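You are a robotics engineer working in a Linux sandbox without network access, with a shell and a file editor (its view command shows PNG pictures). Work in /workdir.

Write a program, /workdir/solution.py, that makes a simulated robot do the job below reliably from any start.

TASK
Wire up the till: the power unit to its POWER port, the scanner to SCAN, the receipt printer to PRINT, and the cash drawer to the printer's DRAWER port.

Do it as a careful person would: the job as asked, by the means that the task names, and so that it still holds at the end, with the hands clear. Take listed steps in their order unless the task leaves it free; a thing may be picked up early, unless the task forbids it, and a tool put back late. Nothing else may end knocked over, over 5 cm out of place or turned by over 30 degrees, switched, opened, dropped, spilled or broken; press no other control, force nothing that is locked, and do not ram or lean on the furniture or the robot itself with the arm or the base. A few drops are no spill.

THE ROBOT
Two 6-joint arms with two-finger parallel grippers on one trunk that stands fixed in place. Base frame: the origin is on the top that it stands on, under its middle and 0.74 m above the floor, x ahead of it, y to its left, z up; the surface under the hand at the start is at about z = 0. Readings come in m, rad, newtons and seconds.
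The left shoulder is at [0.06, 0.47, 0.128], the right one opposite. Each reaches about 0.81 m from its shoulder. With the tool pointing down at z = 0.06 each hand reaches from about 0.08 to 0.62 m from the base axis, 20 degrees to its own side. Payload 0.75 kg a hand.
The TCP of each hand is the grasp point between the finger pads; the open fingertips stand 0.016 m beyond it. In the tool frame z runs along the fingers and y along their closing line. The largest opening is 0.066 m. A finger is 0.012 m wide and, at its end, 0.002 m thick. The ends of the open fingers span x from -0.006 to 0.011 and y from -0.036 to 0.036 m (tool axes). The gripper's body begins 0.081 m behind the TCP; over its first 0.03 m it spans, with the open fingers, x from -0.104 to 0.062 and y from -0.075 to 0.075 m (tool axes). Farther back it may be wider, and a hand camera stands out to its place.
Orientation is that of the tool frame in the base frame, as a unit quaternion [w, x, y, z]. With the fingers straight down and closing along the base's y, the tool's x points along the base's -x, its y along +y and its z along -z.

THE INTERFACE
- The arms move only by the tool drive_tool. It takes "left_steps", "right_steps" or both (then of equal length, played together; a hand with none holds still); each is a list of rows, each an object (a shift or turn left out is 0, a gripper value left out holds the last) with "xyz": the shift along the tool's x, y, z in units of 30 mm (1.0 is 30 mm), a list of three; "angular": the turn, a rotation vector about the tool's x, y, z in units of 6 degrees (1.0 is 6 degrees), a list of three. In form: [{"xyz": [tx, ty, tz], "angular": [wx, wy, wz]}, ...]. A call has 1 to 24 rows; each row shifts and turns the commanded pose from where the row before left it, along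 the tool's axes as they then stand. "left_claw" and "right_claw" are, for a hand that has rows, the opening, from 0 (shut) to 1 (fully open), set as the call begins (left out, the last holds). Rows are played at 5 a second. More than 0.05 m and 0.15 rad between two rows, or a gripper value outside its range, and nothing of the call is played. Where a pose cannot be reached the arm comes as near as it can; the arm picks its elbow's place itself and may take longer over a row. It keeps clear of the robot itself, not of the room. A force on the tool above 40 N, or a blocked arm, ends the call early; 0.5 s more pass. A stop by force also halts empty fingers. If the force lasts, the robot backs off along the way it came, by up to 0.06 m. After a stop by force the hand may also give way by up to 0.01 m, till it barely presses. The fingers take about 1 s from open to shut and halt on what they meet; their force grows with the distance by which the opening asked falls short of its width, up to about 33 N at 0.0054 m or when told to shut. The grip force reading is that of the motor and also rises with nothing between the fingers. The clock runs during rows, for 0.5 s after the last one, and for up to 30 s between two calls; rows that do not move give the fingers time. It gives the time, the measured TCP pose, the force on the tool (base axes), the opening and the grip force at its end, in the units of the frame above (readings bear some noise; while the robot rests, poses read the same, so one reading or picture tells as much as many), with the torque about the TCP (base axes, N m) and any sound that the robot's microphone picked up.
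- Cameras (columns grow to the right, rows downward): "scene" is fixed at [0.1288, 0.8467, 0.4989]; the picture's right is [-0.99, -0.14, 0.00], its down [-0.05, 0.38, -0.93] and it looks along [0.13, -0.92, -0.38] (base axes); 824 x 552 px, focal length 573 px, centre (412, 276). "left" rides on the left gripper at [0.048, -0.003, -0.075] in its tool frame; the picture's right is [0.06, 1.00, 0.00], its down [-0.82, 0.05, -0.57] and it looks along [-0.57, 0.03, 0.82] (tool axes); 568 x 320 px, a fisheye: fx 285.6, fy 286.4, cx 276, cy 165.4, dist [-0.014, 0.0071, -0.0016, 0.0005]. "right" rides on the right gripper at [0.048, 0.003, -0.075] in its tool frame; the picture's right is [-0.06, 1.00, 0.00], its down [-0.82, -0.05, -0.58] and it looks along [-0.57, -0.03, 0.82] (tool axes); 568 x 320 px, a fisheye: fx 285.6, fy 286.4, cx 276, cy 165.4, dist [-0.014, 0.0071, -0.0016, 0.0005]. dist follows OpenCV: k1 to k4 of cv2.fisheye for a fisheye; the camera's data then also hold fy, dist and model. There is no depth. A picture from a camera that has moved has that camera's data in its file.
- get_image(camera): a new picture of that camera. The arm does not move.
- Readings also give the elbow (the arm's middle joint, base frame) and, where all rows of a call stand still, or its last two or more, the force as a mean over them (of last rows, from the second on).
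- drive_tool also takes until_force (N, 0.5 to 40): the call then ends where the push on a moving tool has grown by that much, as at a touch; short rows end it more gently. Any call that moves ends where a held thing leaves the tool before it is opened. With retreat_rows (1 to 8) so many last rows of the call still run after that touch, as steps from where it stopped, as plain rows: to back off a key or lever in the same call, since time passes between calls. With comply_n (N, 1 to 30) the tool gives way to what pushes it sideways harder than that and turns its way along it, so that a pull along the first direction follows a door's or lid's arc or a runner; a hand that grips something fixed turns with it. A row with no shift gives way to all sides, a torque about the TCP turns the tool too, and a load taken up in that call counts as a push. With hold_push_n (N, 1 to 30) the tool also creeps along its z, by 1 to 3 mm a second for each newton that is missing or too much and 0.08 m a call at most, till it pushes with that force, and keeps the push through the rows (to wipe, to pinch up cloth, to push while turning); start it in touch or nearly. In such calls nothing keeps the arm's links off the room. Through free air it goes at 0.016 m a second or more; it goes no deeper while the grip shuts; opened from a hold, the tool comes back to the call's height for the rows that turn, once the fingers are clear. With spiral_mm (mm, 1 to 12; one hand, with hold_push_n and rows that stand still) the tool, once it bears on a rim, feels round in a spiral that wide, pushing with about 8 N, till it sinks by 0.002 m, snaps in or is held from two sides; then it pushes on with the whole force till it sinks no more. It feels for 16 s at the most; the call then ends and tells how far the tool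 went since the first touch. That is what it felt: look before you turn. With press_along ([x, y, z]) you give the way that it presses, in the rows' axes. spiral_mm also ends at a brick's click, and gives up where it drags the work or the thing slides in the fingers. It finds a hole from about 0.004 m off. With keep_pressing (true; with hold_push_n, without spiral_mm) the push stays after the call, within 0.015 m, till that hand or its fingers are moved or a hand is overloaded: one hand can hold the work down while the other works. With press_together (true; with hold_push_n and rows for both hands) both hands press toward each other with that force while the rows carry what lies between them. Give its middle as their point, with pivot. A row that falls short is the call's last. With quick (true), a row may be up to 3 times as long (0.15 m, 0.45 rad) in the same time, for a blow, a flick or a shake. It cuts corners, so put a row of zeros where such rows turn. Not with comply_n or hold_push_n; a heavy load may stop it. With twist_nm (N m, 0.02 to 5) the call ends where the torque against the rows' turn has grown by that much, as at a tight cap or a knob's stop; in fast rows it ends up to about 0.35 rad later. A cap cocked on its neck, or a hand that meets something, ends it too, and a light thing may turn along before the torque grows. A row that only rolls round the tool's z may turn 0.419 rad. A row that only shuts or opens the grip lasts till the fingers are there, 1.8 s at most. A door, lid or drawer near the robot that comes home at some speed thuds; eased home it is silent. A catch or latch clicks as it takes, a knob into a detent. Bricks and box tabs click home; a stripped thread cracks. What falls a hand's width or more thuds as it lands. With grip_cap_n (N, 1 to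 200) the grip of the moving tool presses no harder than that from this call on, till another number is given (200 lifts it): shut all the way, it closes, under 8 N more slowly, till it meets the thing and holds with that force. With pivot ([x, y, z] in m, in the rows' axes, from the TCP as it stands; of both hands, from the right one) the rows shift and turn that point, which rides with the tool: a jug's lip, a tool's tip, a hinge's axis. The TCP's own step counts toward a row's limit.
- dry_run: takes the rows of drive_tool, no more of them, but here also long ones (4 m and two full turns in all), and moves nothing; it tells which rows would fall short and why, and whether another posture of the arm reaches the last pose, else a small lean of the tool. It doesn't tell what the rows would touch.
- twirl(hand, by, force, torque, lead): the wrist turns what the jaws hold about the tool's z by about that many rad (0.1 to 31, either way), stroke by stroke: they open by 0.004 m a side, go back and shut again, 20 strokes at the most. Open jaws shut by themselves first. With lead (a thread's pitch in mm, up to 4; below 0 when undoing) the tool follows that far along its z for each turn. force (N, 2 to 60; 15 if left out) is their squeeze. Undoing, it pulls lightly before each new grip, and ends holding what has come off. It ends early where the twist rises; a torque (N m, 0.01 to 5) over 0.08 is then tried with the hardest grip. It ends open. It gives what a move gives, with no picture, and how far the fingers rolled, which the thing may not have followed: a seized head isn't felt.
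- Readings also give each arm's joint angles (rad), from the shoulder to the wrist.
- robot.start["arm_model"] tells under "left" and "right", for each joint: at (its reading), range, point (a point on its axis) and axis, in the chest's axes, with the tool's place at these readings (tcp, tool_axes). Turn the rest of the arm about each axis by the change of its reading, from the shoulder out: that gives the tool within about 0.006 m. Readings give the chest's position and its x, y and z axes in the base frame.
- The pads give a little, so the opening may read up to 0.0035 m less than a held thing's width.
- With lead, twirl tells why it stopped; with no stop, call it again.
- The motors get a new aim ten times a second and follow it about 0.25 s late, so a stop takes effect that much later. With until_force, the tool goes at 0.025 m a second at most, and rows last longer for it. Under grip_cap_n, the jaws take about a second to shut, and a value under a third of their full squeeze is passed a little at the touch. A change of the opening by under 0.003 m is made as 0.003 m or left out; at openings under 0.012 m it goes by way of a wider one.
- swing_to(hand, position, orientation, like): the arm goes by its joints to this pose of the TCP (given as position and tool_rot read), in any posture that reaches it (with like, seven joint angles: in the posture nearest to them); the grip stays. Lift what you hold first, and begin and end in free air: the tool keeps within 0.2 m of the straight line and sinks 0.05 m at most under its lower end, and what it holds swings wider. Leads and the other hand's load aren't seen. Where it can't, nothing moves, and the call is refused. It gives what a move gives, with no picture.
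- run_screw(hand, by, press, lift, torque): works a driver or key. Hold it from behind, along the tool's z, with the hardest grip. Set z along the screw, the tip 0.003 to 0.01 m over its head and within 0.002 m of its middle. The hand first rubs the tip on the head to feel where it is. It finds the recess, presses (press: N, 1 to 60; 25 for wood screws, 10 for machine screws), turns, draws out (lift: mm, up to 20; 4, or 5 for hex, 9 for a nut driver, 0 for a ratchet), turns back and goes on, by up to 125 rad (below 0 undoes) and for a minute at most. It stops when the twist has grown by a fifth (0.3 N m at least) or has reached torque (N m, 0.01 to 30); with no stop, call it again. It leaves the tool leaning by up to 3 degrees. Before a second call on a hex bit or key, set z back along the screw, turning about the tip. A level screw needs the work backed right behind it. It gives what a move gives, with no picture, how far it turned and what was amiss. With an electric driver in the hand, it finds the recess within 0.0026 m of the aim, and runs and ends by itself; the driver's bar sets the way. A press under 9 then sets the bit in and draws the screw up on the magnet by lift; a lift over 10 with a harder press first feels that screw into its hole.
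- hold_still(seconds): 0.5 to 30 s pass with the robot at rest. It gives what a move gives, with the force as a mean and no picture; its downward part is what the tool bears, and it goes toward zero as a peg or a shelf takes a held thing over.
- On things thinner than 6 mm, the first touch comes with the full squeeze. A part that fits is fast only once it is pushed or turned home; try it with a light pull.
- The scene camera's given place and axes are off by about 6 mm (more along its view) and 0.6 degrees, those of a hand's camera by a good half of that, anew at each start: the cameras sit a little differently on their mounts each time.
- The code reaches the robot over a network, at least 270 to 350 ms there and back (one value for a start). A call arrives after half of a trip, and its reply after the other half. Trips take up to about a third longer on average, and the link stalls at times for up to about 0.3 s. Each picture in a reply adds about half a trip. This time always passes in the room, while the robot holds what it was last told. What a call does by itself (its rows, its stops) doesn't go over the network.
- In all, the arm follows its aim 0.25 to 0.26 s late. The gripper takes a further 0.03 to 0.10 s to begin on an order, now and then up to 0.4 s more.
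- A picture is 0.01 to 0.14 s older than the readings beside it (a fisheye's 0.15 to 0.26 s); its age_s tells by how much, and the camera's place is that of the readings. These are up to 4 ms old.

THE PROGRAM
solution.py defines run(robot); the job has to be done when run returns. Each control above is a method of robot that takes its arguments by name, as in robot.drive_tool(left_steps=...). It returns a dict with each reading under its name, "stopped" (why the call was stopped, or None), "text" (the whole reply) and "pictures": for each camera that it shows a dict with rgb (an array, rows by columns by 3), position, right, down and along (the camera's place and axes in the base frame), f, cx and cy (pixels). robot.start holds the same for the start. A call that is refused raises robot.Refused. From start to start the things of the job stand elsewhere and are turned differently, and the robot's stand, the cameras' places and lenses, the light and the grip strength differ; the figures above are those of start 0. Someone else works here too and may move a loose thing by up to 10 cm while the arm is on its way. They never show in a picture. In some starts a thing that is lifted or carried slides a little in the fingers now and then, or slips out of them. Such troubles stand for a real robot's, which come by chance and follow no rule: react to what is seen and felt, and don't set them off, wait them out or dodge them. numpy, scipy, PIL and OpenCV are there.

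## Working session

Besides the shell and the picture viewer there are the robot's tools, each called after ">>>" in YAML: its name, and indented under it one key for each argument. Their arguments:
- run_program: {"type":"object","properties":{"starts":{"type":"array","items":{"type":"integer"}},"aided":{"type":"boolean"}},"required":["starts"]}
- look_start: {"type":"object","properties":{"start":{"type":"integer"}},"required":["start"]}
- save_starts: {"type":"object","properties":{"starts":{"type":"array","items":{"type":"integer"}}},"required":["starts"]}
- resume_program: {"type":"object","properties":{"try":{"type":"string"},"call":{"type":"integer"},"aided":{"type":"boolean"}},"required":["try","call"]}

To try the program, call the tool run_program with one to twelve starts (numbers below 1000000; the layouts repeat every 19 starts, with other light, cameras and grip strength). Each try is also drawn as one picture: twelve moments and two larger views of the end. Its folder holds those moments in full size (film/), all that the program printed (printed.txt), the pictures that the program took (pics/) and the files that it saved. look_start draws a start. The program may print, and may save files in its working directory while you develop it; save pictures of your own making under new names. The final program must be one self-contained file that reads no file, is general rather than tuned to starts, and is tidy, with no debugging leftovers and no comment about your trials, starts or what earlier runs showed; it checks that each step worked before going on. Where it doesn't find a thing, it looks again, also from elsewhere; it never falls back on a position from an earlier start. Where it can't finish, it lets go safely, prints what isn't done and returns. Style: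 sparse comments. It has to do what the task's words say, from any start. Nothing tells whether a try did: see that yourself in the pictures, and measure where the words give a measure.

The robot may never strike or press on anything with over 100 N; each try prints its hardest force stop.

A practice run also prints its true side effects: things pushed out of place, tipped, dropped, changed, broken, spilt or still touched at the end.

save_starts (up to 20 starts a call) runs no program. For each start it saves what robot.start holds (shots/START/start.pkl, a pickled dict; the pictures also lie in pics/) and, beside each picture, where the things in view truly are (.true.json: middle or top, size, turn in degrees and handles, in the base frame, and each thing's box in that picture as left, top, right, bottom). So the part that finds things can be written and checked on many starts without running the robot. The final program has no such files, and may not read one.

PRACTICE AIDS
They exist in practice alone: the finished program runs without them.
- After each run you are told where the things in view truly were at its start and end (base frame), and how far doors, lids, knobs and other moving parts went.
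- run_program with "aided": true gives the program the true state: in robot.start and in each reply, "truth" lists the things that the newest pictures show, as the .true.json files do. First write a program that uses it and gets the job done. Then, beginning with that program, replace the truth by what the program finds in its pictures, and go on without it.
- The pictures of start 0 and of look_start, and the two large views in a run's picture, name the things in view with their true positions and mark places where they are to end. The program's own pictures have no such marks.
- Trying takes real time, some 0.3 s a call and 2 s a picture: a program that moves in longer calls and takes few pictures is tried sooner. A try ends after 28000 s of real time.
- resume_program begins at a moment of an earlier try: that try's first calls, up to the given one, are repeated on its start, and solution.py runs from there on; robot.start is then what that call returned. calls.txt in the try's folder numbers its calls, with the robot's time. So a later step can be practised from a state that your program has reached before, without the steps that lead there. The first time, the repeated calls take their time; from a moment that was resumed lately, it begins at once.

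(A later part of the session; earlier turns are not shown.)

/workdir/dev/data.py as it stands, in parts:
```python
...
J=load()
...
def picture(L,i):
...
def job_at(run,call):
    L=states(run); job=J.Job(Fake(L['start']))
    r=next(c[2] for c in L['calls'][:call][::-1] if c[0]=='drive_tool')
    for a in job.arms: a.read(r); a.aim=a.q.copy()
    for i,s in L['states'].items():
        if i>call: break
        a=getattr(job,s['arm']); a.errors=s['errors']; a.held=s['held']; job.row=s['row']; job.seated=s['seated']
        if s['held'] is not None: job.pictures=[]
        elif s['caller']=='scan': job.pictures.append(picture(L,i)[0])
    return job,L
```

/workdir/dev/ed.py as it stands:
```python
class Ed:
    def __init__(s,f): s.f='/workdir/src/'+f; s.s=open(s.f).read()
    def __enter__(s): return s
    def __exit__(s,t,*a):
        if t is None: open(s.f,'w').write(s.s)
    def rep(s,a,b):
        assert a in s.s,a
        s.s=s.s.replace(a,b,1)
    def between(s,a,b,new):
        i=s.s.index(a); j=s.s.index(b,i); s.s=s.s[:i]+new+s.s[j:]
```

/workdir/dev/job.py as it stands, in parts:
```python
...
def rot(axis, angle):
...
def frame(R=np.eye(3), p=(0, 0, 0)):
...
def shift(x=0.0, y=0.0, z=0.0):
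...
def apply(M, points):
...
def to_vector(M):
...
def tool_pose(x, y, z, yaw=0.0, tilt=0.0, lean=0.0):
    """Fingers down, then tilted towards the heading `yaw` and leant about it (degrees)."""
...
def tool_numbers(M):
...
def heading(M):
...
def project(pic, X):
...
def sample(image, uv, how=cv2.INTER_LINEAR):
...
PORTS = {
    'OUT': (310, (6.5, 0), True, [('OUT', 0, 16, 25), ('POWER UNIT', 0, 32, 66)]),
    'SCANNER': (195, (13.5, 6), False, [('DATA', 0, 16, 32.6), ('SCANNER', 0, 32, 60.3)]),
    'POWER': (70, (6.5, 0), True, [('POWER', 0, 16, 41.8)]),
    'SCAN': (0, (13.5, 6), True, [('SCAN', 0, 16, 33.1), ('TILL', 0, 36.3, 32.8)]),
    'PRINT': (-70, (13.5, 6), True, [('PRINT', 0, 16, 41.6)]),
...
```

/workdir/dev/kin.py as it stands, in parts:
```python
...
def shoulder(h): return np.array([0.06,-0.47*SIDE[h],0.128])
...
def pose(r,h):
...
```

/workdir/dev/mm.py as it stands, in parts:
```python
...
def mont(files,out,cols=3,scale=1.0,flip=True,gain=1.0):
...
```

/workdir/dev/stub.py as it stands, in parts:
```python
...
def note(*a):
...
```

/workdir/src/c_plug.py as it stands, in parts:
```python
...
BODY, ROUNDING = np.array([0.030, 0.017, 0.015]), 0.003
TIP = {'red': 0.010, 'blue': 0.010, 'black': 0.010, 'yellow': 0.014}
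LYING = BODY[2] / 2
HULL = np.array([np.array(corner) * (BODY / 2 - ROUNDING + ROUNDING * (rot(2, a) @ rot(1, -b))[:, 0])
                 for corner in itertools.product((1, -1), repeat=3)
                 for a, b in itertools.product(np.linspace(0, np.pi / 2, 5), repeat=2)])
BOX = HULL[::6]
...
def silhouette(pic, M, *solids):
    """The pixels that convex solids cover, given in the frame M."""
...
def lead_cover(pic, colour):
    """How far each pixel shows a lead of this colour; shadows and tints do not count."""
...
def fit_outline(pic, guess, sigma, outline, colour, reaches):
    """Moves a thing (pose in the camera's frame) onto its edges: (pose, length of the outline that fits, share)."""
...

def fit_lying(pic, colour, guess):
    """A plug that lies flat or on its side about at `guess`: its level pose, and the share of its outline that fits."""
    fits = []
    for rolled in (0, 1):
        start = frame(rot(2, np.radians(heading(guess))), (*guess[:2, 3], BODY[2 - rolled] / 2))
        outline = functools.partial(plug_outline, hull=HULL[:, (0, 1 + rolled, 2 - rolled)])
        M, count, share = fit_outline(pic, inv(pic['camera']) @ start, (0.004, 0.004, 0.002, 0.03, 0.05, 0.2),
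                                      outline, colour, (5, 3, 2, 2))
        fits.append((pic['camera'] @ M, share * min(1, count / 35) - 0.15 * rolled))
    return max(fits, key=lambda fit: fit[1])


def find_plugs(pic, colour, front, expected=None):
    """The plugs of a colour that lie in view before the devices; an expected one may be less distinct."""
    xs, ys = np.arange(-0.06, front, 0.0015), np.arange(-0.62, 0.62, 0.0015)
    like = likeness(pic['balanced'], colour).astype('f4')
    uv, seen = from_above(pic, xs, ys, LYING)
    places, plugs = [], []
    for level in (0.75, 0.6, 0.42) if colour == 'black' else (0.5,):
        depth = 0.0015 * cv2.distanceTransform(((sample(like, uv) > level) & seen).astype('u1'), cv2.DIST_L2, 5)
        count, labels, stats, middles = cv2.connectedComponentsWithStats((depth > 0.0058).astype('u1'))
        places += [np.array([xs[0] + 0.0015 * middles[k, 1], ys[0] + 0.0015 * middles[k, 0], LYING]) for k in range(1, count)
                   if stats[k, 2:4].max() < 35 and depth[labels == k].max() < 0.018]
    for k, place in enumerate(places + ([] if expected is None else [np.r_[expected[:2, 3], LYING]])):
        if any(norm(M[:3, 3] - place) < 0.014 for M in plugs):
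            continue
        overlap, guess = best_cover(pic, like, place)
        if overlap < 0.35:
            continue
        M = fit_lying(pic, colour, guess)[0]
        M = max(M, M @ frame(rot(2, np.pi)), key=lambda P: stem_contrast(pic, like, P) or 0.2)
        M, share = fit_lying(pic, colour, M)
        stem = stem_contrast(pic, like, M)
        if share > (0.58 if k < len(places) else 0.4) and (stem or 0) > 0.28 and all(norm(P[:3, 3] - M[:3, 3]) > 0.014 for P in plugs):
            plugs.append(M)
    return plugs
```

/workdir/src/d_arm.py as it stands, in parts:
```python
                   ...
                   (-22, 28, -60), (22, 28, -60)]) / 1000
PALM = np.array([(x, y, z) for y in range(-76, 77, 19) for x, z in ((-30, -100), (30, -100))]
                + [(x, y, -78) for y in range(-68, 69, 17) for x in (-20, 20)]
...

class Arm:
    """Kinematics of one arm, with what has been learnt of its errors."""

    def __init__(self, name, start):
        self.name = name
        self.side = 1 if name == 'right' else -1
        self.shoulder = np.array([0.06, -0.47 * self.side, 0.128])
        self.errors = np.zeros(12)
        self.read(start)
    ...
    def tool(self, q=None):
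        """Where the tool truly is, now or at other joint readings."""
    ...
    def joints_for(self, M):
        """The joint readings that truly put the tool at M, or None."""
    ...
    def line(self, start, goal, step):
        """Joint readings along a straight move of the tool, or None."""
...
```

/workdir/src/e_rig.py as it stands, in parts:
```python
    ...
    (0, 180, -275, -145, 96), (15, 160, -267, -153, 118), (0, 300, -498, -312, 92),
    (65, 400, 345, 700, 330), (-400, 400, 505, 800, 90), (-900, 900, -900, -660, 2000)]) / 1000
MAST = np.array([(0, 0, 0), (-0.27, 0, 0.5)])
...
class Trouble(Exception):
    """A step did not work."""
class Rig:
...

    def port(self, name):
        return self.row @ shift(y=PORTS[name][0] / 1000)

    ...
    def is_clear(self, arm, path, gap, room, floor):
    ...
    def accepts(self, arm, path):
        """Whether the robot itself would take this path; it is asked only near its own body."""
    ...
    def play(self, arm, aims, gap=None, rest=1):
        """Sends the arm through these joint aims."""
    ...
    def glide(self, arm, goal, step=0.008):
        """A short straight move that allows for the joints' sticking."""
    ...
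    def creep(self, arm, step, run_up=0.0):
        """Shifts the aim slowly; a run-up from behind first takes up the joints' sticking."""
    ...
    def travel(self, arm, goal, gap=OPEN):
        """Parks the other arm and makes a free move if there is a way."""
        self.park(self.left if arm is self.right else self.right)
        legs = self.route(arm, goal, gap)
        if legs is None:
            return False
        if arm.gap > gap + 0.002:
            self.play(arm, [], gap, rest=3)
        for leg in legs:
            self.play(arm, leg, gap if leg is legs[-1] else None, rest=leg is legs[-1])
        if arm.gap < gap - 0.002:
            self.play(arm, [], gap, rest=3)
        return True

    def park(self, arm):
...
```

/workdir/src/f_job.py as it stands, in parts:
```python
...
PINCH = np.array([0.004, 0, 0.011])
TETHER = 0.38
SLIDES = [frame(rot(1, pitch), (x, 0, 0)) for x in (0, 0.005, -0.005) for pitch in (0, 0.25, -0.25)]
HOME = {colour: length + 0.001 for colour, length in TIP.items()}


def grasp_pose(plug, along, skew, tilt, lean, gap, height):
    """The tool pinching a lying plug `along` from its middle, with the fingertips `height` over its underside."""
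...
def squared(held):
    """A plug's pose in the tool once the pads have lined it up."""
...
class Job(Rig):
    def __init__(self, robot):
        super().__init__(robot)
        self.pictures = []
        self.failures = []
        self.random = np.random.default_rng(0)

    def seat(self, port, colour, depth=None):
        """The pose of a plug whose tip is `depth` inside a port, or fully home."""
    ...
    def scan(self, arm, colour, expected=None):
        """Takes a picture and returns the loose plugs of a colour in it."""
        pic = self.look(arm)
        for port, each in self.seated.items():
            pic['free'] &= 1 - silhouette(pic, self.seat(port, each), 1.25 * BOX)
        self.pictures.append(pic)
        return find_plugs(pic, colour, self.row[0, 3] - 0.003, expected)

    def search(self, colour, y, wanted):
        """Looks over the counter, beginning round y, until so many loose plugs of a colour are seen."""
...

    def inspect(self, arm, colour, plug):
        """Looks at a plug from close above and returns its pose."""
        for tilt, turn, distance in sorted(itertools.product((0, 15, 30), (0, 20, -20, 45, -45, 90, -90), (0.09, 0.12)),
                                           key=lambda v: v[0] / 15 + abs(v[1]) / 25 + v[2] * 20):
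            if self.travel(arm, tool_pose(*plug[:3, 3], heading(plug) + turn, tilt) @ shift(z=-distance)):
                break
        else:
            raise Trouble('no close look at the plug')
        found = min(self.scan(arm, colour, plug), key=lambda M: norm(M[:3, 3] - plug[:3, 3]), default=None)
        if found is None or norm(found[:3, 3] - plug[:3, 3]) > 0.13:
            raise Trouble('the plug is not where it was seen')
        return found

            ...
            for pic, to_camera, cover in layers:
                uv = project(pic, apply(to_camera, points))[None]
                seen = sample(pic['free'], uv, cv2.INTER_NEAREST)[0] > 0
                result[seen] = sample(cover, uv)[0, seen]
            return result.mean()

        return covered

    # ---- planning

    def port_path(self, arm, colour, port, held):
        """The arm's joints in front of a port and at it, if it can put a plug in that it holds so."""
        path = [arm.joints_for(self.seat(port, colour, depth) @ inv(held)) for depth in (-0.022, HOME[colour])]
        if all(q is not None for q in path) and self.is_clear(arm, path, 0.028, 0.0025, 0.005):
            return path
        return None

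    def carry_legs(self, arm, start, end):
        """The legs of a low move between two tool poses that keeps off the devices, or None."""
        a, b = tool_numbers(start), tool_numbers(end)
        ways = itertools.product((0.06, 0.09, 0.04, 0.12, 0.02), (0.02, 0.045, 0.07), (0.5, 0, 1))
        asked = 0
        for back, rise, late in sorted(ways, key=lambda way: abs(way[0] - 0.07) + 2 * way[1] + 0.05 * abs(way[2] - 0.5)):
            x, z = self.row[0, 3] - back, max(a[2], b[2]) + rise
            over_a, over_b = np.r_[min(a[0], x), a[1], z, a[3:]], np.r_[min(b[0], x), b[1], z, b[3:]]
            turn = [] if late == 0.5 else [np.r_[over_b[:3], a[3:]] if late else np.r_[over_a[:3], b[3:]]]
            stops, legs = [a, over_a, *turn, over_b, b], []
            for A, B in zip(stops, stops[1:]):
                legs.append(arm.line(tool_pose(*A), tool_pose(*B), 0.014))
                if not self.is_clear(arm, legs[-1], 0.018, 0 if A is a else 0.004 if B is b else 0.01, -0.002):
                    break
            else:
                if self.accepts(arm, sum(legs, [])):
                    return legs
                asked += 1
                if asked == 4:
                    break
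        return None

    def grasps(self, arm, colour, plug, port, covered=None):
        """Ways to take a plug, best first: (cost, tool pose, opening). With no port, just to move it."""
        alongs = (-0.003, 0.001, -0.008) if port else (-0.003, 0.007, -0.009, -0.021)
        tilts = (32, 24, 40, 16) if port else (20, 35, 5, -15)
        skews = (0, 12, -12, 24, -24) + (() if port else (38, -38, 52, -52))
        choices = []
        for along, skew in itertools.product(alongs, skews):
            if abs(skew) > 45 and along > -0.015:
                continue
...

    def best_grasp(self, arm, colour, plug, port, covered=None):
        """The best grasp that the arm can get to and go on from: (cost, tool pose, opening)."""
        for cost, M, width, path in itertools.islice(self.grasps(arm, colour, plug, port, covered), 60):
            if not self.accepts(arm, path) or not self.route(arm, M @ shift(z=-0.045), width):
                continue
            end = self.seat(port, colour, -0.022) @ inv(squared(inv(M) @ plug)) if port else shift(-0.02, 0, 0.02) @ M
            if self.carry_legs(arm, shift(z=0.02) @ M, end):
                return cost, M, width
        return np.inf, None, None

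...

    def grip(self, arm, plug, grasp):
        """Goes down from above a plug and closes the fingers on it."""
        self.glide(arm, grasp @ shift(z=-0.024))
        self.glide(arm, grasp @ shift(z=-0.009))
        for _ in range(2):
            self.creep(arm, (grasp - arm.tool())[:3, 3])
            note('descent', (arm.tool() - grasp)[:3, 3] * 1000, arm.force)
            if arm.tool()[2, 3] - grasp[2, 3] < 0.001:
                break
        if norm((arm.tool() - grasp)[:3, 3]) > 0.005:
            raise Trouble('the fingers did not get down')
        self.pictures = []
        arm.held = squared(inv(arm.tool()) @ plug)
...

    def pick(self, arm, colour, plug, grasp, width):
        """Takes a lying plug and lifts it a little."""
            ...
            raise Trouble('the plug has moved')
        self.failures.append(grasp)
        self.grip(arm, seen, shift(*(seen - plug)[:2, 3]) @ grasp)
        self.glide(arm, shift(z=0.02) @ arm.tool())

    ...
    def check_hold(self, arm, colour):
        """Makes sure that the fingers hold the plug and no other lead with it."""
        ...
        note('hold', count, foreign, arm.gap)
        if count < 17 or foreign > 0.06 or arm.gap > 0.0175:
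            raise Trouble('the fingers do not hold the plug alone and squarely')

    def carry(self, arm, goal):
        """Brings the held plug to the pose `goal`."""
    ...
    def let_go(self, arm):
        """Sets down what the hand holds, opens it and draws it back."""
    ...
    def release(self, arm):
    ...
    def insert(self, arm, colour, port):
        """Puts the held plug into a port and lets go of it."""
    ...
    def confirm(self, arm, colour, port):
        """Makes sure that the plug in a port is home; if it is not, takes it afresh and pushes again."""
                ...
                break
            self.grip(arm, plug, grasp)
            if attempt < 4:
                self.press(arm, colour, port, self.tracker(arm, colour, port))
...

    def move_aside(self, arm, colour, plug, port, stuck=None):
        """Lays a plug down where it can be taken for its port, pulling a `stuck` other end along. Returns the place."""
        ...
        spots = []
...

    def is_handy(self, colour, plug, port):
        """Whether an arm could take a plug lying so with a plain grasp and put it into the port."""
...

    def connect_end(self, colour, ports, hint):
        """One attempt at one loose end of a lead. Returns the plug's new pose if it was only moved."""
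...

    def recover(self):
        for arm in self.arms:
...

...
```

View /workdir/view/a.jpg

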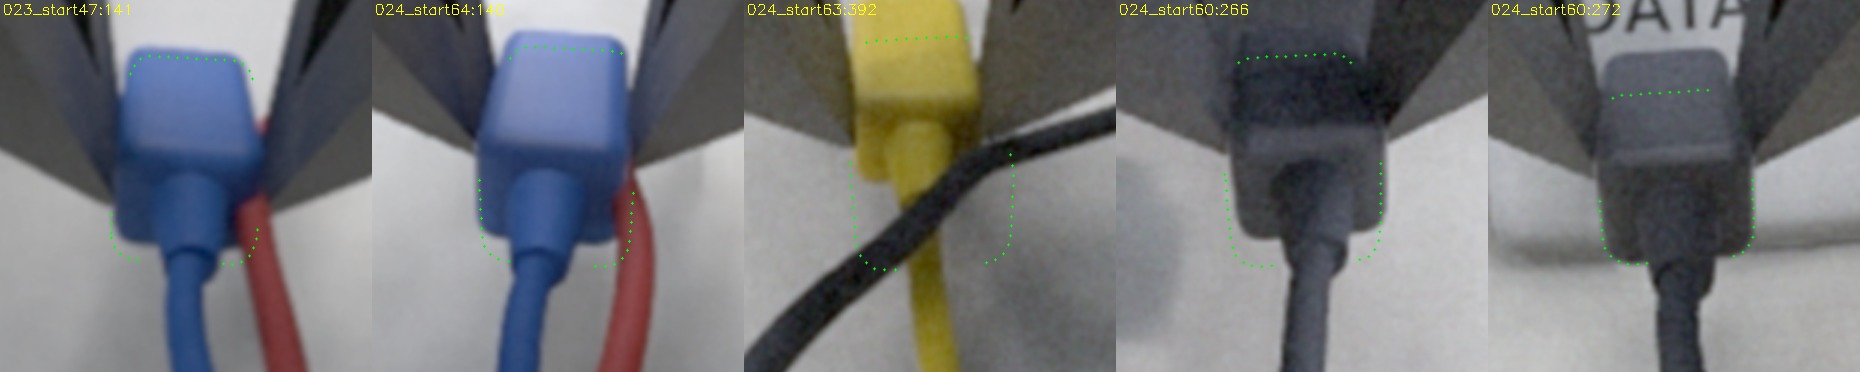

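```bash
cd /workdir/dev; python3 - <<'E'
from ed import Ed
with Ed('d_arm.py') as e:
    e.between("PALM = np.array(","class Arm:",'''PALM = np.array([(x, y, z) for y in range(-76, 77, 19) for x, z in ((-30, -100), (30, -100), (-20, -80), (20, -80))]
                + [(x, y, z) for y in (-22, 0, 22) for x, z in ((-112, -122), (-104, -108), (-95, -95), (-62, -110))]
                + [(55, 0, -75), (63, 0, -87)] + [(x, 0, z) for x in (-10, 10) for z in (0, -12, -24)]) / 1000


''')
with Ed('e_rig.py') as e:
    e.rep("-900, -660, 2000","-900, -670, 2000")
with Ed('c_plug.py') as e:
    e.rep("LYING = BODY[2] / 2\n","LYING, CABLE = BODY[2] / 2, 0.002\n")
    e.between("def fit_lying(","def find_plugs(",'''def fit_lying(pic, colour, guess):
    """A plug that lies flat, askew on a cable or on its side about at `guess`: its pose, and the share of its outline that fits."""
    fits = []
    for on_side, roll in ((0, 0), (1, 0), (0, 0.3), (0, -0.3)):
        start = frame(rot(2, np.radians(heading(guess))) @ rot(0, roll), (*guess[:2, 3], BODY[2 - on_side] / 2 + 0.01 * abs(roll)))
        outline = functools.partial(plug_outline, hull=HULL[:, (0, 1 + on_side, 2 - on_side)])
        sigma = (0.004, 0.004, 0.002, 0.2, 0.15, 0.2) if roll else (0.004, 0.004, 0.002, 0.03, 0.05, 0.2)
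        M, count, share = fit_outline(pic, inv(pic['camera']) @ start, sigma, outline, colour, (5, 3, 2, 2))
        fits.append((pic['camera'] @ M, share * min(1, count / 35) - 0.15 * bool(fits)))
        if fits[0][1] > 0.85:
            break
    return max(fits, key=lambda fit: fit[1])


''')
with Ed('f_job.py') as e:
    e.rep("""        self.pictures.append(pic)
        return find_plugs(pic, colour, self.row[0, 3] - 0.003, expected)
""","""        pic['plugs'] = {c: find_plugs(pic, c, self.row[0, 3] - 0.003, expected if c == colour else None) for c in TIP}
        self.pictures.append(pic)
        return pic['plugs'][colour]
""")
    e.between("    def inspect(","    # ---- planning",'''    def hover(self, arm, place, distances):
        """Brings the camera over a place, facing along it if it can."""
        views = itertools.product((0, 15, 30), (0, 20, -20, 45, -45, 90, -90), distances)
        return any(self.travel(arm, tool_pose(*place[:3, 3], heading(place) + turn, tilt) @ shift(z=-distance))
                   for tilt, turn, distance in sorted(views, key=lambda v: v[0] / 15 + abs(v[1]) / 25 + abs(v[2] - distances[0]) * 20))

    def inspect(self, arm, colour, plug):
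        """Looks at a plug from close above and returns its pose."""
        if not self.hover(arm, plug, (0.09, 0.12)):
            raise Trouble('no close look at the plug')
        found = min(self.scan(arm, colour, plug), key=lambda M: norm(M[:3, 3] - plug[:3, 3]), default=None)
        if found is None or norm(found[:3, 3] - plug[:3, 3]) > 0.13:
            raise Trouble('the plug is not where it was seen')
        return found

    def sampler(self, measure):
        """A function that reads a measure of the latest pictures at points in the room."""
        layers = [(pic, inv(pic['camera']), measure(pic)) for pic in self.pictures[-4:]]

        def read(points):
            values = np.full(len(points), 0.1)
            for pic, to_camera, layer in layers:
                uv = project(pic, apply(to_camera, points))[None]
                seen = sample(pic['free'], uv, cv2.INTER_NEAREST)[0] > 0
                values[seen] = sample(layer, uv)[0, seen]
            return values

        return read

    def crowding(self, plug, colour, whole_lead=False):
        """A function that tells how much of some points is covered by anything but this plug (or its lead)."""
        def others(pic):
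            own = silhouette(pic, plug, 1.15 * BOX, BOX * (1, 0.5, 0.6) - (0.028, 0, 0.001)) | whole_lead
            nose = silhouette(pic, plug, BOX * (0.6, 1, 0.9) + (0.023, 0, 0))
            return np.max([lead_cover(pic, c) * (1 - (own * (c == colour) | nose * (c in (colour, 'black')))) for c in TIP], 0)

        read, neighbours = self.sampler(others), []
        for c, M in [(c, M) for pic in self.pictures[-4:] for c in TIP for M in pic['plugs'][c]]:
            if c != colour or norm(M[:3, 3] - plug[:3, 3]) > 0.016:
                neighbours = [P for P in neighbours if norm(P[:3, 3] - M[:3, 3]) > 0.014] + [M]

        def covered(points):
            values = read(points)
            for M in neighbours:
                x, y, _ = apply(inv(M), points).T
                values[(abs(x - 0.004) < 0.026) & (abs(y) < 0.009)] = 3
            return values.mean()

        return covered

    def trace(self, colour, plug):
        """Follows the cable behind a plug: the length up to, and a level frame at, each place where it shows."""
        read = self.sampler(lambda pic: lead_cover(pic, colour))
        site = frame(rot(2, np.radians(heading(plug))), (*plug[:2, 3], CABLE)) @ shift(-0.03)
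        piece = np.outer(np.linspace(-0.002, -0.016, 8), [1, 0, 0])
        for length in np.arange(0.04, 0.165, 0.01):
            bend = max(np.radians(np.arange(-30, 31, 5)), key=lambda a: read(apply(site @ frame(rot(2, a)), piece)).mean() - 0.2 * abs(a))
            site = site @ frame(rot(2, bend)) @ shift(-0.01)
            if read(apply(site, piece + (0.009, 0, 0))).mean() > 0.6:
                yield length, site

''')
    e.rep("""        ways = itertools.product((0.06, 0.09, 0.04, 0.12, 0.02), (0.02, 0.045, 0.07), (0.5, 0, 1))
        asked = 0
        for back, rise, late in sorted(ways, key=lambda way: abs(way[0] - 0.07) + 2 * way[1] + 0.05 * abs(way[2] - 0.5)):
""","""        ways = itertools.product((0.06, 0.09, 0.04, 0.12, 0.02), (0.02, 0.045, 0.07, 0), (0.5, 0, 1))
        asked = 0
        for back, rise, late in sorted(ways, key=lambda way: abs(way[0] - 0.07) + 2 * (way[1] or 0.1) + 0.05 * abs(way[2] - 0.5)):
""")
    e.rep("0 if A is a else 0.004 if B is b else 0.01, -0.002)","0 if A is a else 0.004 if B is b or not rise else 0.01, -0.002)")
    e.between("    def grasps(","    def best_grasp(",'''    def wariness(self, grasp):
        """The cost of a grasp for being like ones that were tried before."""
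        return sum(2 / (1 + norm(to_vector(inv(F) @ grasp) / np.repeat((0.008, 0.2), 3)) ** 2) for F in self.tried)

    def approach(self, arm, grasp, width):
        """The arm's joints on the way down to a grasp and up again, if it keeps clear."""
        path = [arm.joints_for(M) for M in (grasp @ shift(z=-0.045), grasp @ shift(z=-0.02), grasp, shift(z=0.03) @ grasp)]
        return path if all(q is not None for q in path) and self.is_clear(arm, path, width, 0.006, -1) else None

    def grasps(self, arm, colour, plug, port, covered):
        """Ways to take a plug, best first: (cost, tool pose, opening, joints). With no port, just to move it."""
        alongs = (-0.003, 0.001, -0.008) if port else (-0.003, 0.007, -0.009)
        tilts = (32, 24, 40, 16) if port else (20, 35, 5, -15)
        skews = (0, 12, -12, 24, -24) + (() if port else (38, -38))
        failed = sum(norm(F[:2, 3] - plug[:2, 3]) < 0.025 for F in self.tried)
        choices = []
        for along, skew in itertools.product(alongs, skews):
            width = 0.027 + 0.0003 * abs(skew)
            M, (x, y) = plug @ frame(rot(2, np.radians(skew)), (along, 0, 0)), PATCH
            between = covered(apply(M, np.c_[0.012 * x + 0.003, 0.007 * y, 0 * x + 0.008]))
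            beside = max(covered(apply(M, np.c_[0.008 * x - 0.001, side * width / 2 + 0.005 * y, 0 * x - 0.003])) for side in (1, -1))
            for tilt, lean in itertools.product(tilts, (0, 8, -8, 16, -16, 24, -24)):
                M = grasp_pose(plug, along, skew, tilt, lean, width, 0.0042 if beside > 0.1 else 0.002)
                cost = abs(along - alongs[0]) * 120 + abs(skew) / 14 + abs(lean) / 8 + abs(tilt - tilts[0]) / 12
                choices.append((cost + 7 * beside + 40 * between + 2 * failed + self.wariness(M), M, width))
        for cost, M, width in sorted(choices, key=lambda choice: choice[0]):
            path = self.approach(arm, M, width)
            if path and port:
                goal = self.port_path(arm, colour, port, squared(inv(M) @ plug))
                path = goal and abs(goal[0][5] - path[2][5]) < 3.6 and path + goal
            if path:
                yield cost, M, width, path

    def pinches(self, arm, colour, plug, covered):
        """Ways to take the cable behind a plug, best first: (length of cable, its frame, tool pose, opening)."""
        choices = []
        for (length, site), skew in itertools.product(self.trace(colour, plug), (0, 20, -20, 40, -40, 55, -55)):
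            width, (x, y) = 0.018 + 0.0002 * abs(skew), PATCH
            crowd = covered(apply(site @ frame(rot(2, np.radians(skew))), np.c_[0.01 * x, (width / 2 + 0.004) * y, 0 * x]))
            for tilt, lean in itertools.product((10, 25, -10, 35), (0, 8, -8, 16, -16)):
                M = grasp_pose(site, 0, skew, tilt, lean, width, -0.0005)
                cost = 20 * length + abs(skew) / 25 + abs(lean) / 6 + abs(tilt - 10) / 20 + 25 * crowd + 2 * self.wariness(M)
                choices.append((cost, length, site, M, width))
        for cost, length, site, M, width in sorted(choices, key=lambda choice: choice[0]):
            if self.approach(arm, M, width):
                note('pinch', cost, length, site[:3, 3] * 1000, heading(site), tool_numbers(M)[3:])
                yield length, site, M, width

''')
    e.rep("def best_grasp(self, arm, colour, plug, port, covered=None):","def best_grasp(self, arm, colour, plug, port, covered):")
    e.rep("HOME = {","PATCH = [v.ravel() for v in np.meshgrid(*[np.linspace(-1, 1, 11)] * 2)]\nHOME = {")
    e.between("    def grip(","    def pick(",'''    def grip(self, arm, grasp):
        """Goes down from above a grasp and closes the fingers. Returns where the tool then was."""
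        self.pictures = []
        self.tried.append(grasp)
        self.glide(arm, grasp @ shift(z=-0.024))
        self.glide(arm, grasp @ shift(z=-0.009))
        for _ in range(2):
            self.creep(arm, (grasp - arm.tool())[:3, 3])
            note('descent', (arm.tool() - grasp)[:3, 3] * 1000, arm.force)
            if not 0.001 < arm.tool()[2, 3] - grasp[2, 3] < 0.0045:
                break
        reached = arm.tool()
        if norm((reached - grasp)[:3, 3]) > 0.0055 or reached[2, 3] - grasp[2, 3] > 0.0045:
            raise Trouble('the fingers did not get down')
        self.play(arm, [], 0, rest=5)
        note('gap', arm.gap)
        return reached

    def take(self, arm, plug, grasp):
        arm.held = squared(inv(self.grip(arm, grasp)) @ plug)
        if arm.gap < 0.003:
            raise Trouble('the fingers missed the plug')

''')
    e.rep("""        self.failures.append(grasp)
        self.grip(arm, seen, shift""","""        self.take(arm, seen, shift""")
    e.rep("            self.grip(arm, plug, grasp)\n","            self.take(arm, plug, grasp)\n")
    e.rep("        self.failures = []\n        self.random","        self.tried = []\n        self.random")
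    e.rep("foreign > 0.06 or arm.gap > 0.0175","foreign > 0.06 or arm.gap > 0.0162 + 0.0002 * len(self.tried)")
    e.between("    def move_aside(","    def is_handy(",'''    def good_spots(self, colour, port, spots, covered):
        """Of some (cost, pose) for a plug, those from which it can be taken to its port, best first."""
        anchors = [self.seat(p, c)[:3, 3] for p, c in self.seated.items() if c == colour]
        patch = np.c_[0.028 * PATCH[0] + 0.003, 0.024 * PATCH[1], 0 * PATCH[0] - 0.004]
        spots = [(cost + 25 * covered(apply(M, patch)), M) for cost, M in spots
                 if M[0, 3] < self.row[0, 3] - 0.07 and all(norm(M[:3, 3] - a) < TETHER for a in anchors)]
        return (M for _, M in sorted(spots, key=lambda spot: spot[0]) if self.is_handy(colour, M, port))

    def move_aside(self, arm, colour, plug, port, grasp, width):
        """Lays a plug down where it can be taken for its port. Returns whether there was such a place."""
        held = squared(inv(grasp) @ plug)
        turns = np.array((0, 25, -25, -50, -90)) * np.sign(heading(plug))
        spots = [(10 * np.hypot(x, y) + abs(turn) / 40, frame(rot(2, np.radians(heading(plug) + turn)), (*plug[:2, 3] + (x, y), LYING)))
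                 for x, y, turn in itertools.product(np.arange(-0.09, 0.16, 0.03), np.arange(-0.18, 0.19, 0.03), turns)
                 if np.hypot(x, y) > 0.04]
        for spot in self.good_spots(colour, port, spots, self.crowding(plug, colour)):
            q = arm.joints_for(spot @ inv(held))
            if (q is not None and self.is_clear(arm, [q], width, 0.008, -1)
                    and self.carry_legs(arm, shift(z=0.02) @ grasp, shift(z=0.012) @ spot @ inv(held))):
                note('aside', spot[:3, 3] * 1000, heading(spot))
                self.pick(arm, colour, plug, grasp, width)
                self.carry(arm, shift(z=0.012) @ spot)
                self.let_go(arm)
                return True
        return False

    def pull_free(self, arm, colour, plug, port):
        """Draws a plug into the open by its cable. Returns whether there was a way to."""
        if self.hover(arm, plug @ shift(-0.08), (0.12, 0.15, 0.09)):
            self.scan(arm, colour)
        covered = self.crowding(plug, colour, whole_lead=True)
        for length, site, grasp, width in itertools.islice(self.pinches(arm, colour, plug, covered), 25):
            x, y, _ = plug[:3, 3] - site[:3, 3]
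            spots = [(12 * distance + abs(turn), frame(rot(2, np.arctan2(y, x) + turn), (*plug[:2, 3], LYING)) @ shift(-distance))
                     for turn in np.radians(np.arange(-60, 61, 15)) for distance in np.arange(0.05, 0.16, 0.02)]
            for spot in itertools.islice(self.good_spots(colour, port, spots, covered), 12):
                step = apply(spot, (-length, 0, 0))[:2] - site[:2, 3]
                path = arm.line(shift(z=0.008) @ grasp, shift(*step, 0.008) @ grasp, 0.01)
                if self.is_clear(arm, path, width, 0.005, 0) and self.accepts(arm, path) and self.travel(arm, grasp @ shift(z=-0.045), width):
                    note('pull', spot[:3, 3] * 1000, heading(spot))
                    self.grip(arm, grasp)
                    self.glide(arm, shift(z=0.008) @ grasp)
                    self.glide(arm, shift(*step, 0.008) @ grasp)
                    note('gap', arm.gap)
                    self.release(arm)
                    return True
        return False

''')
    e.between("    def connect_end(","    def recover(",'''    def choose_end(self, colour, ports):
        """Finds the loose ends of a lead and picks the easiest: (arm, plug, port)."""
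        ports = sorted(ports, key=lambda p: -PORTS[p][0])
        plugs = sorted(self.search(colour, np.mean([self.port(p)[1, 3] for p in ports]), len(ports)), key=lambda M: -M[1, 3])
        if not plugs:
            raise Trouble(f'no loose {colour} plug was found')
        if len(plugs) >= len(ports) == 2:
            pairs = [(plugs[0], ports[0]), (plugs[-1], ports[1])]
        else:
            pairs = [(M, ports[0 if heading(M) > 0 else -1]) for M in plugs]
        options = []
        for (plug, port), arm in itertools.product(pairs, self.arms):
            covered = self.crowding(plug, colour)
            cost = next(self.grasps(arm, colour, plug, port, covered), (np.inf,))[0]
            if cost > DETOUR:
                cost = min(cost, DETOUR + next(self.grasps(arm, colour, plug, None, covered), (np.inf,))[0], PULL + 2)
            reach = norm(plug[:3, 3] - arm.shoulder) + 4 * abs(self.port(port)[1, 3] - arm.shoulder[1])
            # A lead that is pushed rather than pulled can roll its other plug over.
            pushed = max(norm((M - plug)[:2, 3]) - norm((M - self.port(port))[:2, 3]) for M, _ in pairs)
            options.append((cost + 2 * reach + 25 * max(pushed, 0), arm, plug, port))
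        note('options', [(round(c, 1), a.name[0], M[:2, 3].round(3).tolist(), round(heading(M)), p) for c, a, M, p in options])
        return min(options, key=lambda option: option[0])[1:]

    def connect_end(self, colour, ports):
        """One attempt at one loose end of a lead; a plug that lies awkwardly is only moved into the open."""
        arm, plug, port = self.choose_end(colour, ports)
        plug = self.inspect(arm, colour, plug)
        covered = self.crowding(plug, colour)
        cost, grasp, width = self.best_grasp(arm, colour, plug, port, covered)
        note('grasp', colour, port, arm.name, plug[:3, 3] * 1000, heading(plug), cost, None if grasp is None else tool_numbers(grasp)[3:])
        if cost > DETOUR:
            extra, *other = self.best_grasp(arm, colour, plug, None, covered)
            note('detour', extra)
            if min(cost, DETOUR + extra) > PULL and any(self.pull_free(a, colour, plug, port) for a in (arm, self.other(arm))):
                return
            if DETOUR + extra < cost and self.move_aside(arm, colour, plug, port, *other):
                return
        if grasp is None:
            raise Trouble('the plug cannot be taken')
        self.pick(arm, colour, plug, grasp, width)
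        self.check_hold(arm, colour)
        try:
            self.insert(arm, colour, port)
        except Trouble as trouble:
            note('TROUBLE', trouble)
            self.recover()
        self.confirm(arm, colour, port)
        self.tried = []

    def connect(self, colour, *ports):
        self.tried = []
        for _ in range(12):
            missing = [p for p in ports if p not in self.seated]
            if not missing:
                return
            try:
                self.connect_end(colour, missing)
            except Trouble as trouble:
                note('TROUBLE', trouble)
                self.recover()

''')
    e.rep("TETHER = 0.38\n","TETHER = 0.38\n# What moving a plug aside, and pulling it free, cost on the scale of the grasps.\nDETOUR, PULL = 5, 8.5\n")
with Ed('e_rig.py') as e:
    e.rep("self.park(self.left if arm is self.right else self.right)","self.park(self.other(arm))")
    e.rep("    def port(self, name):","    def other(self, arm):\n        return self.left if arm is self.right else self.right\n\n    def port(self, name):")
with Ed('../dev/data.py') as e:
    e.rep("job.pictures.append(picture(L,i)[0])","job.pictures.append(picture(L,i)[0])\n    job.pictures=job.pictures[-4:]\n    for pic in job.pictures: pic['plugs']={c:J.find_plugs(pic,c,job.row[0,3]-.003) for c in J.TIP}")
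E
cat replay.py | head -30; cd ..; sh dev/build.sh 7; cd dev; cat > dbg2.py <<'E'
"""dbg2.py run:call:colour:port ... plan view with trace."""
from data import *
from mm import mont
import time,itertools
np.set_printoptions(precision=1,suppress=True,linewidth=200)
ims=[]
for a in sys.argv[1:]:
    run,i,col,port=a.split(':'); i=int(i); job,L=job_at(run,i); pic=job.pictures[-1]; arm=getattr(job,L['states'][i]['arm']); t=time.time()
    plug=min(pic['plugs'][col],key=lambda M:J.norm(M[:3,3]-pic['camera'][:3,3])); cov=job.crowding(plug,col)
    print(a,J.to_vector(plug)*1000,'direct %.1f aside %.1f'%(job.best_grasp(arm,col,plug,port,cov)[0],job.best_grasp(arm,col,plug,None,cov)[0]),round(time.time()-t,1))
    cov=job.crowding(plug,col,True); P=list(itertools.islice(job.pinches(arm,col,plug,cov),1))
    pic=job.pictures[-2]; im=np.clip(pic['balanced'][...,::-1],0,255).astype('u1'); im=cv2.resize(im,None,fx=2,fy=2)
    for l,s in job.trace(col,plug): cv2.circle(im,tuple((J.project(pic,J.apply(J.inv(pic['camera']),s[:3,3]))*2).astype(int).tolist()),2,(0,255,0),-1)
    for l,s,M,w in P: print('  pinch',l,s[:3,3]*1000,J.heading(s),J.tool_numbers(M)[3:],round(time.time()-t,1)); cv2.circle(im,tuple((J.project(pic,J.apply(J.inv(pic['camera']),s[:3,3]))*2).astype(int).tolist()),6,(255,0,255),1)
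    u=J.project(pic,J.apply(J.inv(pic['camera']),J.apply(plug,(-.06,0,0))))*2; ims.append(cv2.getRectSubPix(im,(440,440),tuple(map(float,u)))[::-1,::-1].copy())
mont(ims,'../view/a.jpg',4,1,flip=False)
E
python3 dbg2.py 024_start58:291:yellow:DRAWER 024_start58:308:yellow:DRAWER 023_start50:75:red:POWER 023_start51:69:red:POWER 024_start64:70:red:POWER 024_start56:287:yellow:DRAWER 024_start64:131:blue:SCANNER 023_start53:178:black:PRINTER
```

```text
"""Replays a log against the current source as long as the calls agree in kind."""
import sys,pickle,numpy as np,time
np.set_printoptions(suppress=True,precision=1,linewidth=200)
class End(BaseException): pass
class Replay:
    class Refused(Exception): pass
    def __init__(s,run,upto=10**9):
        s.L=pickle.load(open(f'/workdir/runs/{run}/log.pkl','rb')); s.start=s.L['start']; s.i=0; s.upto=min(upto,len(s.L['calls']))
    def __getattr__(s,n):
        def g(**k):
            if s.i>=s.upto or s.L['calls'][s.i][0]!=n: raise End(f'{s.i} {n}')
            s.i+=1; return s.L['calls'][s.i-1][2]
        return g
def load(note=lambda *a:None):
    import glob
    src=''.join(open(f).read() for f in sorted(glob.glob('/workdir/src/?_*.py')))
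    open('/workdir/dev/job.py','w').write(src)
    import job; job.note=note; return job
024_start58:291:yellow:DRAWER [341.9  12.3   6.    2.9  -8.2 822.5] direct inf aside inf 0.6
  pinch 0.04 [314.7 -17.    2. ] 47.12484799459465 [47.1 10.   0. ] 0.8Traceback (most recent call last):
  File "/workdir/dev/dbg2.py", line 9, in <module>
    plug=min(pic['plugs'][col],key=lambda M:J.norm(M[:3,3]-pic['camera'][:3,3])); cov=job.crowding(plug,col)
ValueError: min() iterable argument is empty
```

View /workdir/view/a.jpg

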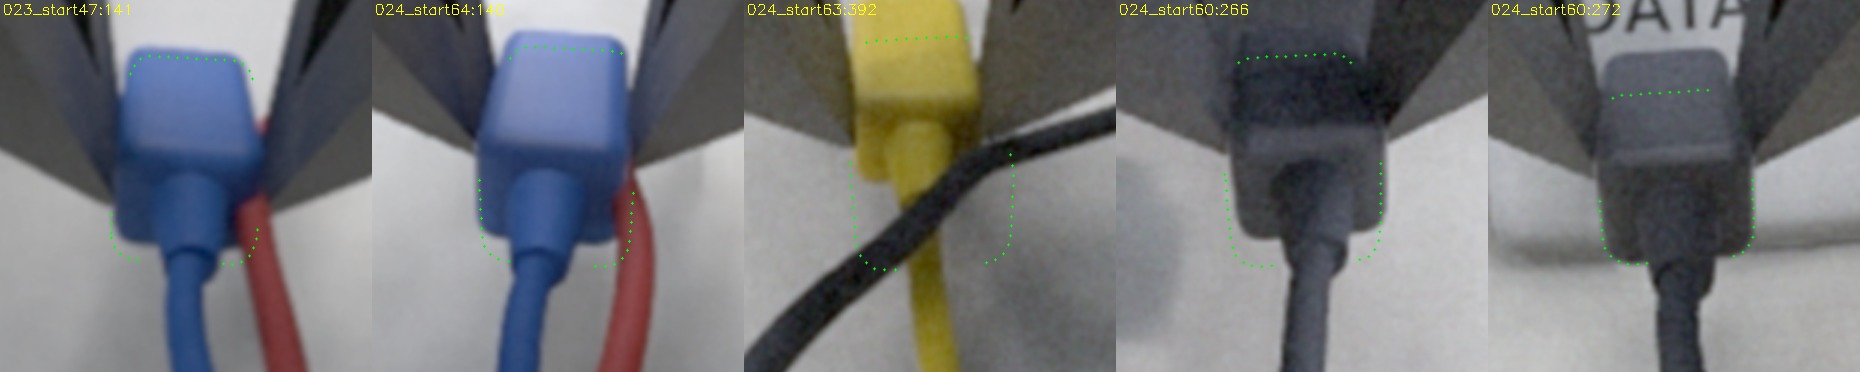

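```bash
cd /workdir/dev; python3 dbg2.py 024_start58:291:yellow:DRAWER 024_start57:284:yellow:DRAWER 023_start50:75:red:POWER 023_start51:69:red:POWER 024_start64:70:red:POWER 024_start56:287:yellow:DRAWER 024_start64:131:blue:SCANNER 023_start53:178:black:PRINTER
```

```text
024_start58:291:yellow:DRAWER [341.9  12.3   6.    2.9  -8.2 822.5] direct inf aside inf 0.6
  pinch 0.04 [314.7 -17.    2. ] 47.12484799459465 [47.1 10.   0. ] 0.8Traceback (most recent call last):
  File "/workdir/dev/dbg2.py", line 9, in <module>
    plug=min(pic['plugs'][col],key=lambda M:J.norm(M[:3,3]-pic['camera'][:3,3])); cov=job.crowding(plug,col)
ValueError: min() iterable argument is empty
```

View /workdir/view/a.jpg

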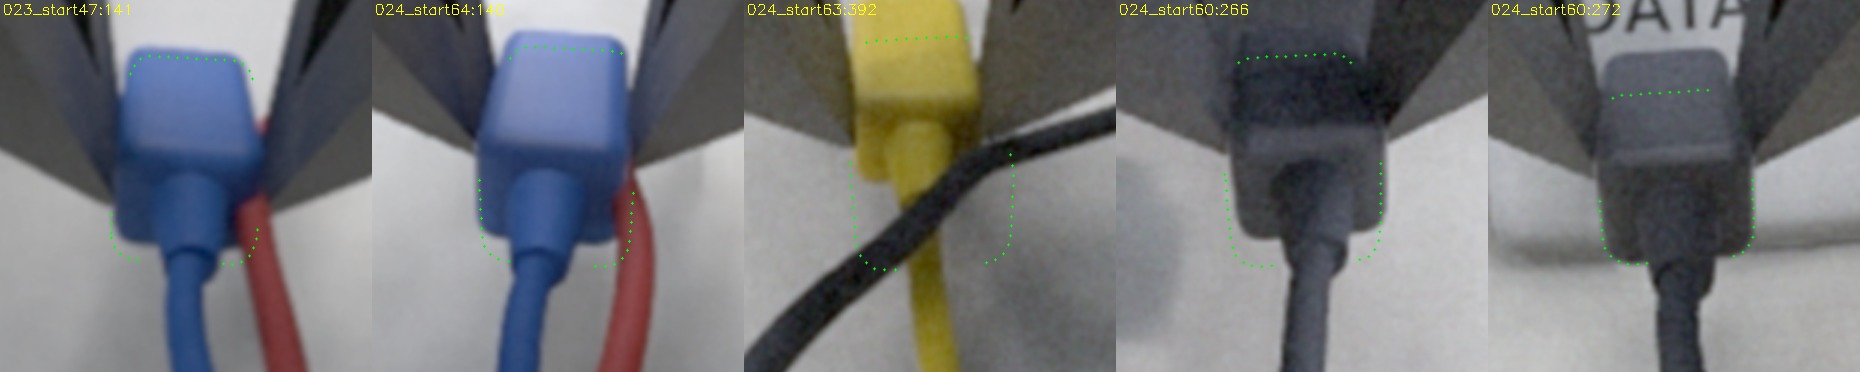

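```bash
cd /workdir/dev; rm ../view/a.jpg; python3 - <<'E'
s=open('dbg2.py').read()
s=s.replace("    plug=min(pic['plugs'][col],key=lambda M:J.norm(M[:3,3]-pic['camera'][:3,3])); cov","    w=next(n for n in L['notes'] if n.startswith(f'[{i}] grasp')).replace('[',' ').replace(']',' ').split(); plug=J.frame(J.rot(2,np.radians(float(w[8]))),np.array(w[5:8],float)/1000); print(len(pic['plugs'][col]),end=' '); cov")
open('dbg2.py','w').write(s)
E
python3 dbg2.py 024_start58:291:yellow:DRAWER 024_start57:284:yellow:DRAWER 023_start50:75:red:POWER 023_start51:69:red:POWER 024_start64:70:red:POWER 024_start56:287:yellow:DRAWER 024_start64:131:blue:SCANNER 023_start53:178:black:PRINTER
```

```text
1 024_start58:291:yellow:DRAWER [341.9  12.2   6.3   0.    0.  823.1] direct inf aside inf 0.6
  pinch 0.04 [314.7 -17.1   2. ] 47.16 [47.2 10.   0. ] 0.8
0 024_start57:284:yellow:DRAWER [361.1  -2.3   6.2   0.    0.  814.5] direct inf aside inf 0.5
  pinch 0.07 [313.7 -53.8   2. ] 51.67 [51.7 10.   0. ] 0.7
1 023_start50:75:red:POWER [  343.4     7.9     6.7     0.      0.  -1216.1] direct 13.0 aside 9.4 0.1
  pinch 0.05 [325.2  54.5   2. ] -64.67999999999999 [-64.7  10.    0. ] 0.3
1 023_start51:69:red:POWER [  291.7   -27.4     7.1    -0.     -0.  -1754.1] direct 3.4 aside 3.4 0.1
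  pinch 0.07 [302.7  41.7   2. ] -95.50000000000003 [-95.5  10.    0. ] 0.3
1 024_start64:70:red:POWER [  292.3    11.8     5.8     0.      0.  -1347.2] direct 17.2 aside 15.7 0.1
  pinch 0.04 [283.4  50.8   2. ] -77.19 [-77.2  10.   -0. ] 0.3
1 024_start56:287:yellow:DRAWER [363.   -1.2   5.8   0.    0.  792.6] direct inf aside inf 0.5
  pinch 0.08000000000000002 [310.2 -61.    2. ] 55.410000000000004 [55.4 10.   0. ] 0.7
1 024_start64:131:blue:SCANNER [ 239.6  286.5    5.3    0.     0.  1542.3] direct 3.3 aside 3.1 0.1
  pinch 0.060000000000000005 [239.6 226.6   2. ] 93.37000000000002 [93.4 10.   0. ] 0.3
1 023_start53:178:black:PRINTER [  320.1  -289.3     6.9     0.      0.  -1432.9] direct 0.7 aside 0.0 0.1
  pinch 0.04 [ 315.5 -249.6    2. ] -87.1 [-87.1  10.    0. ] 0.4
```

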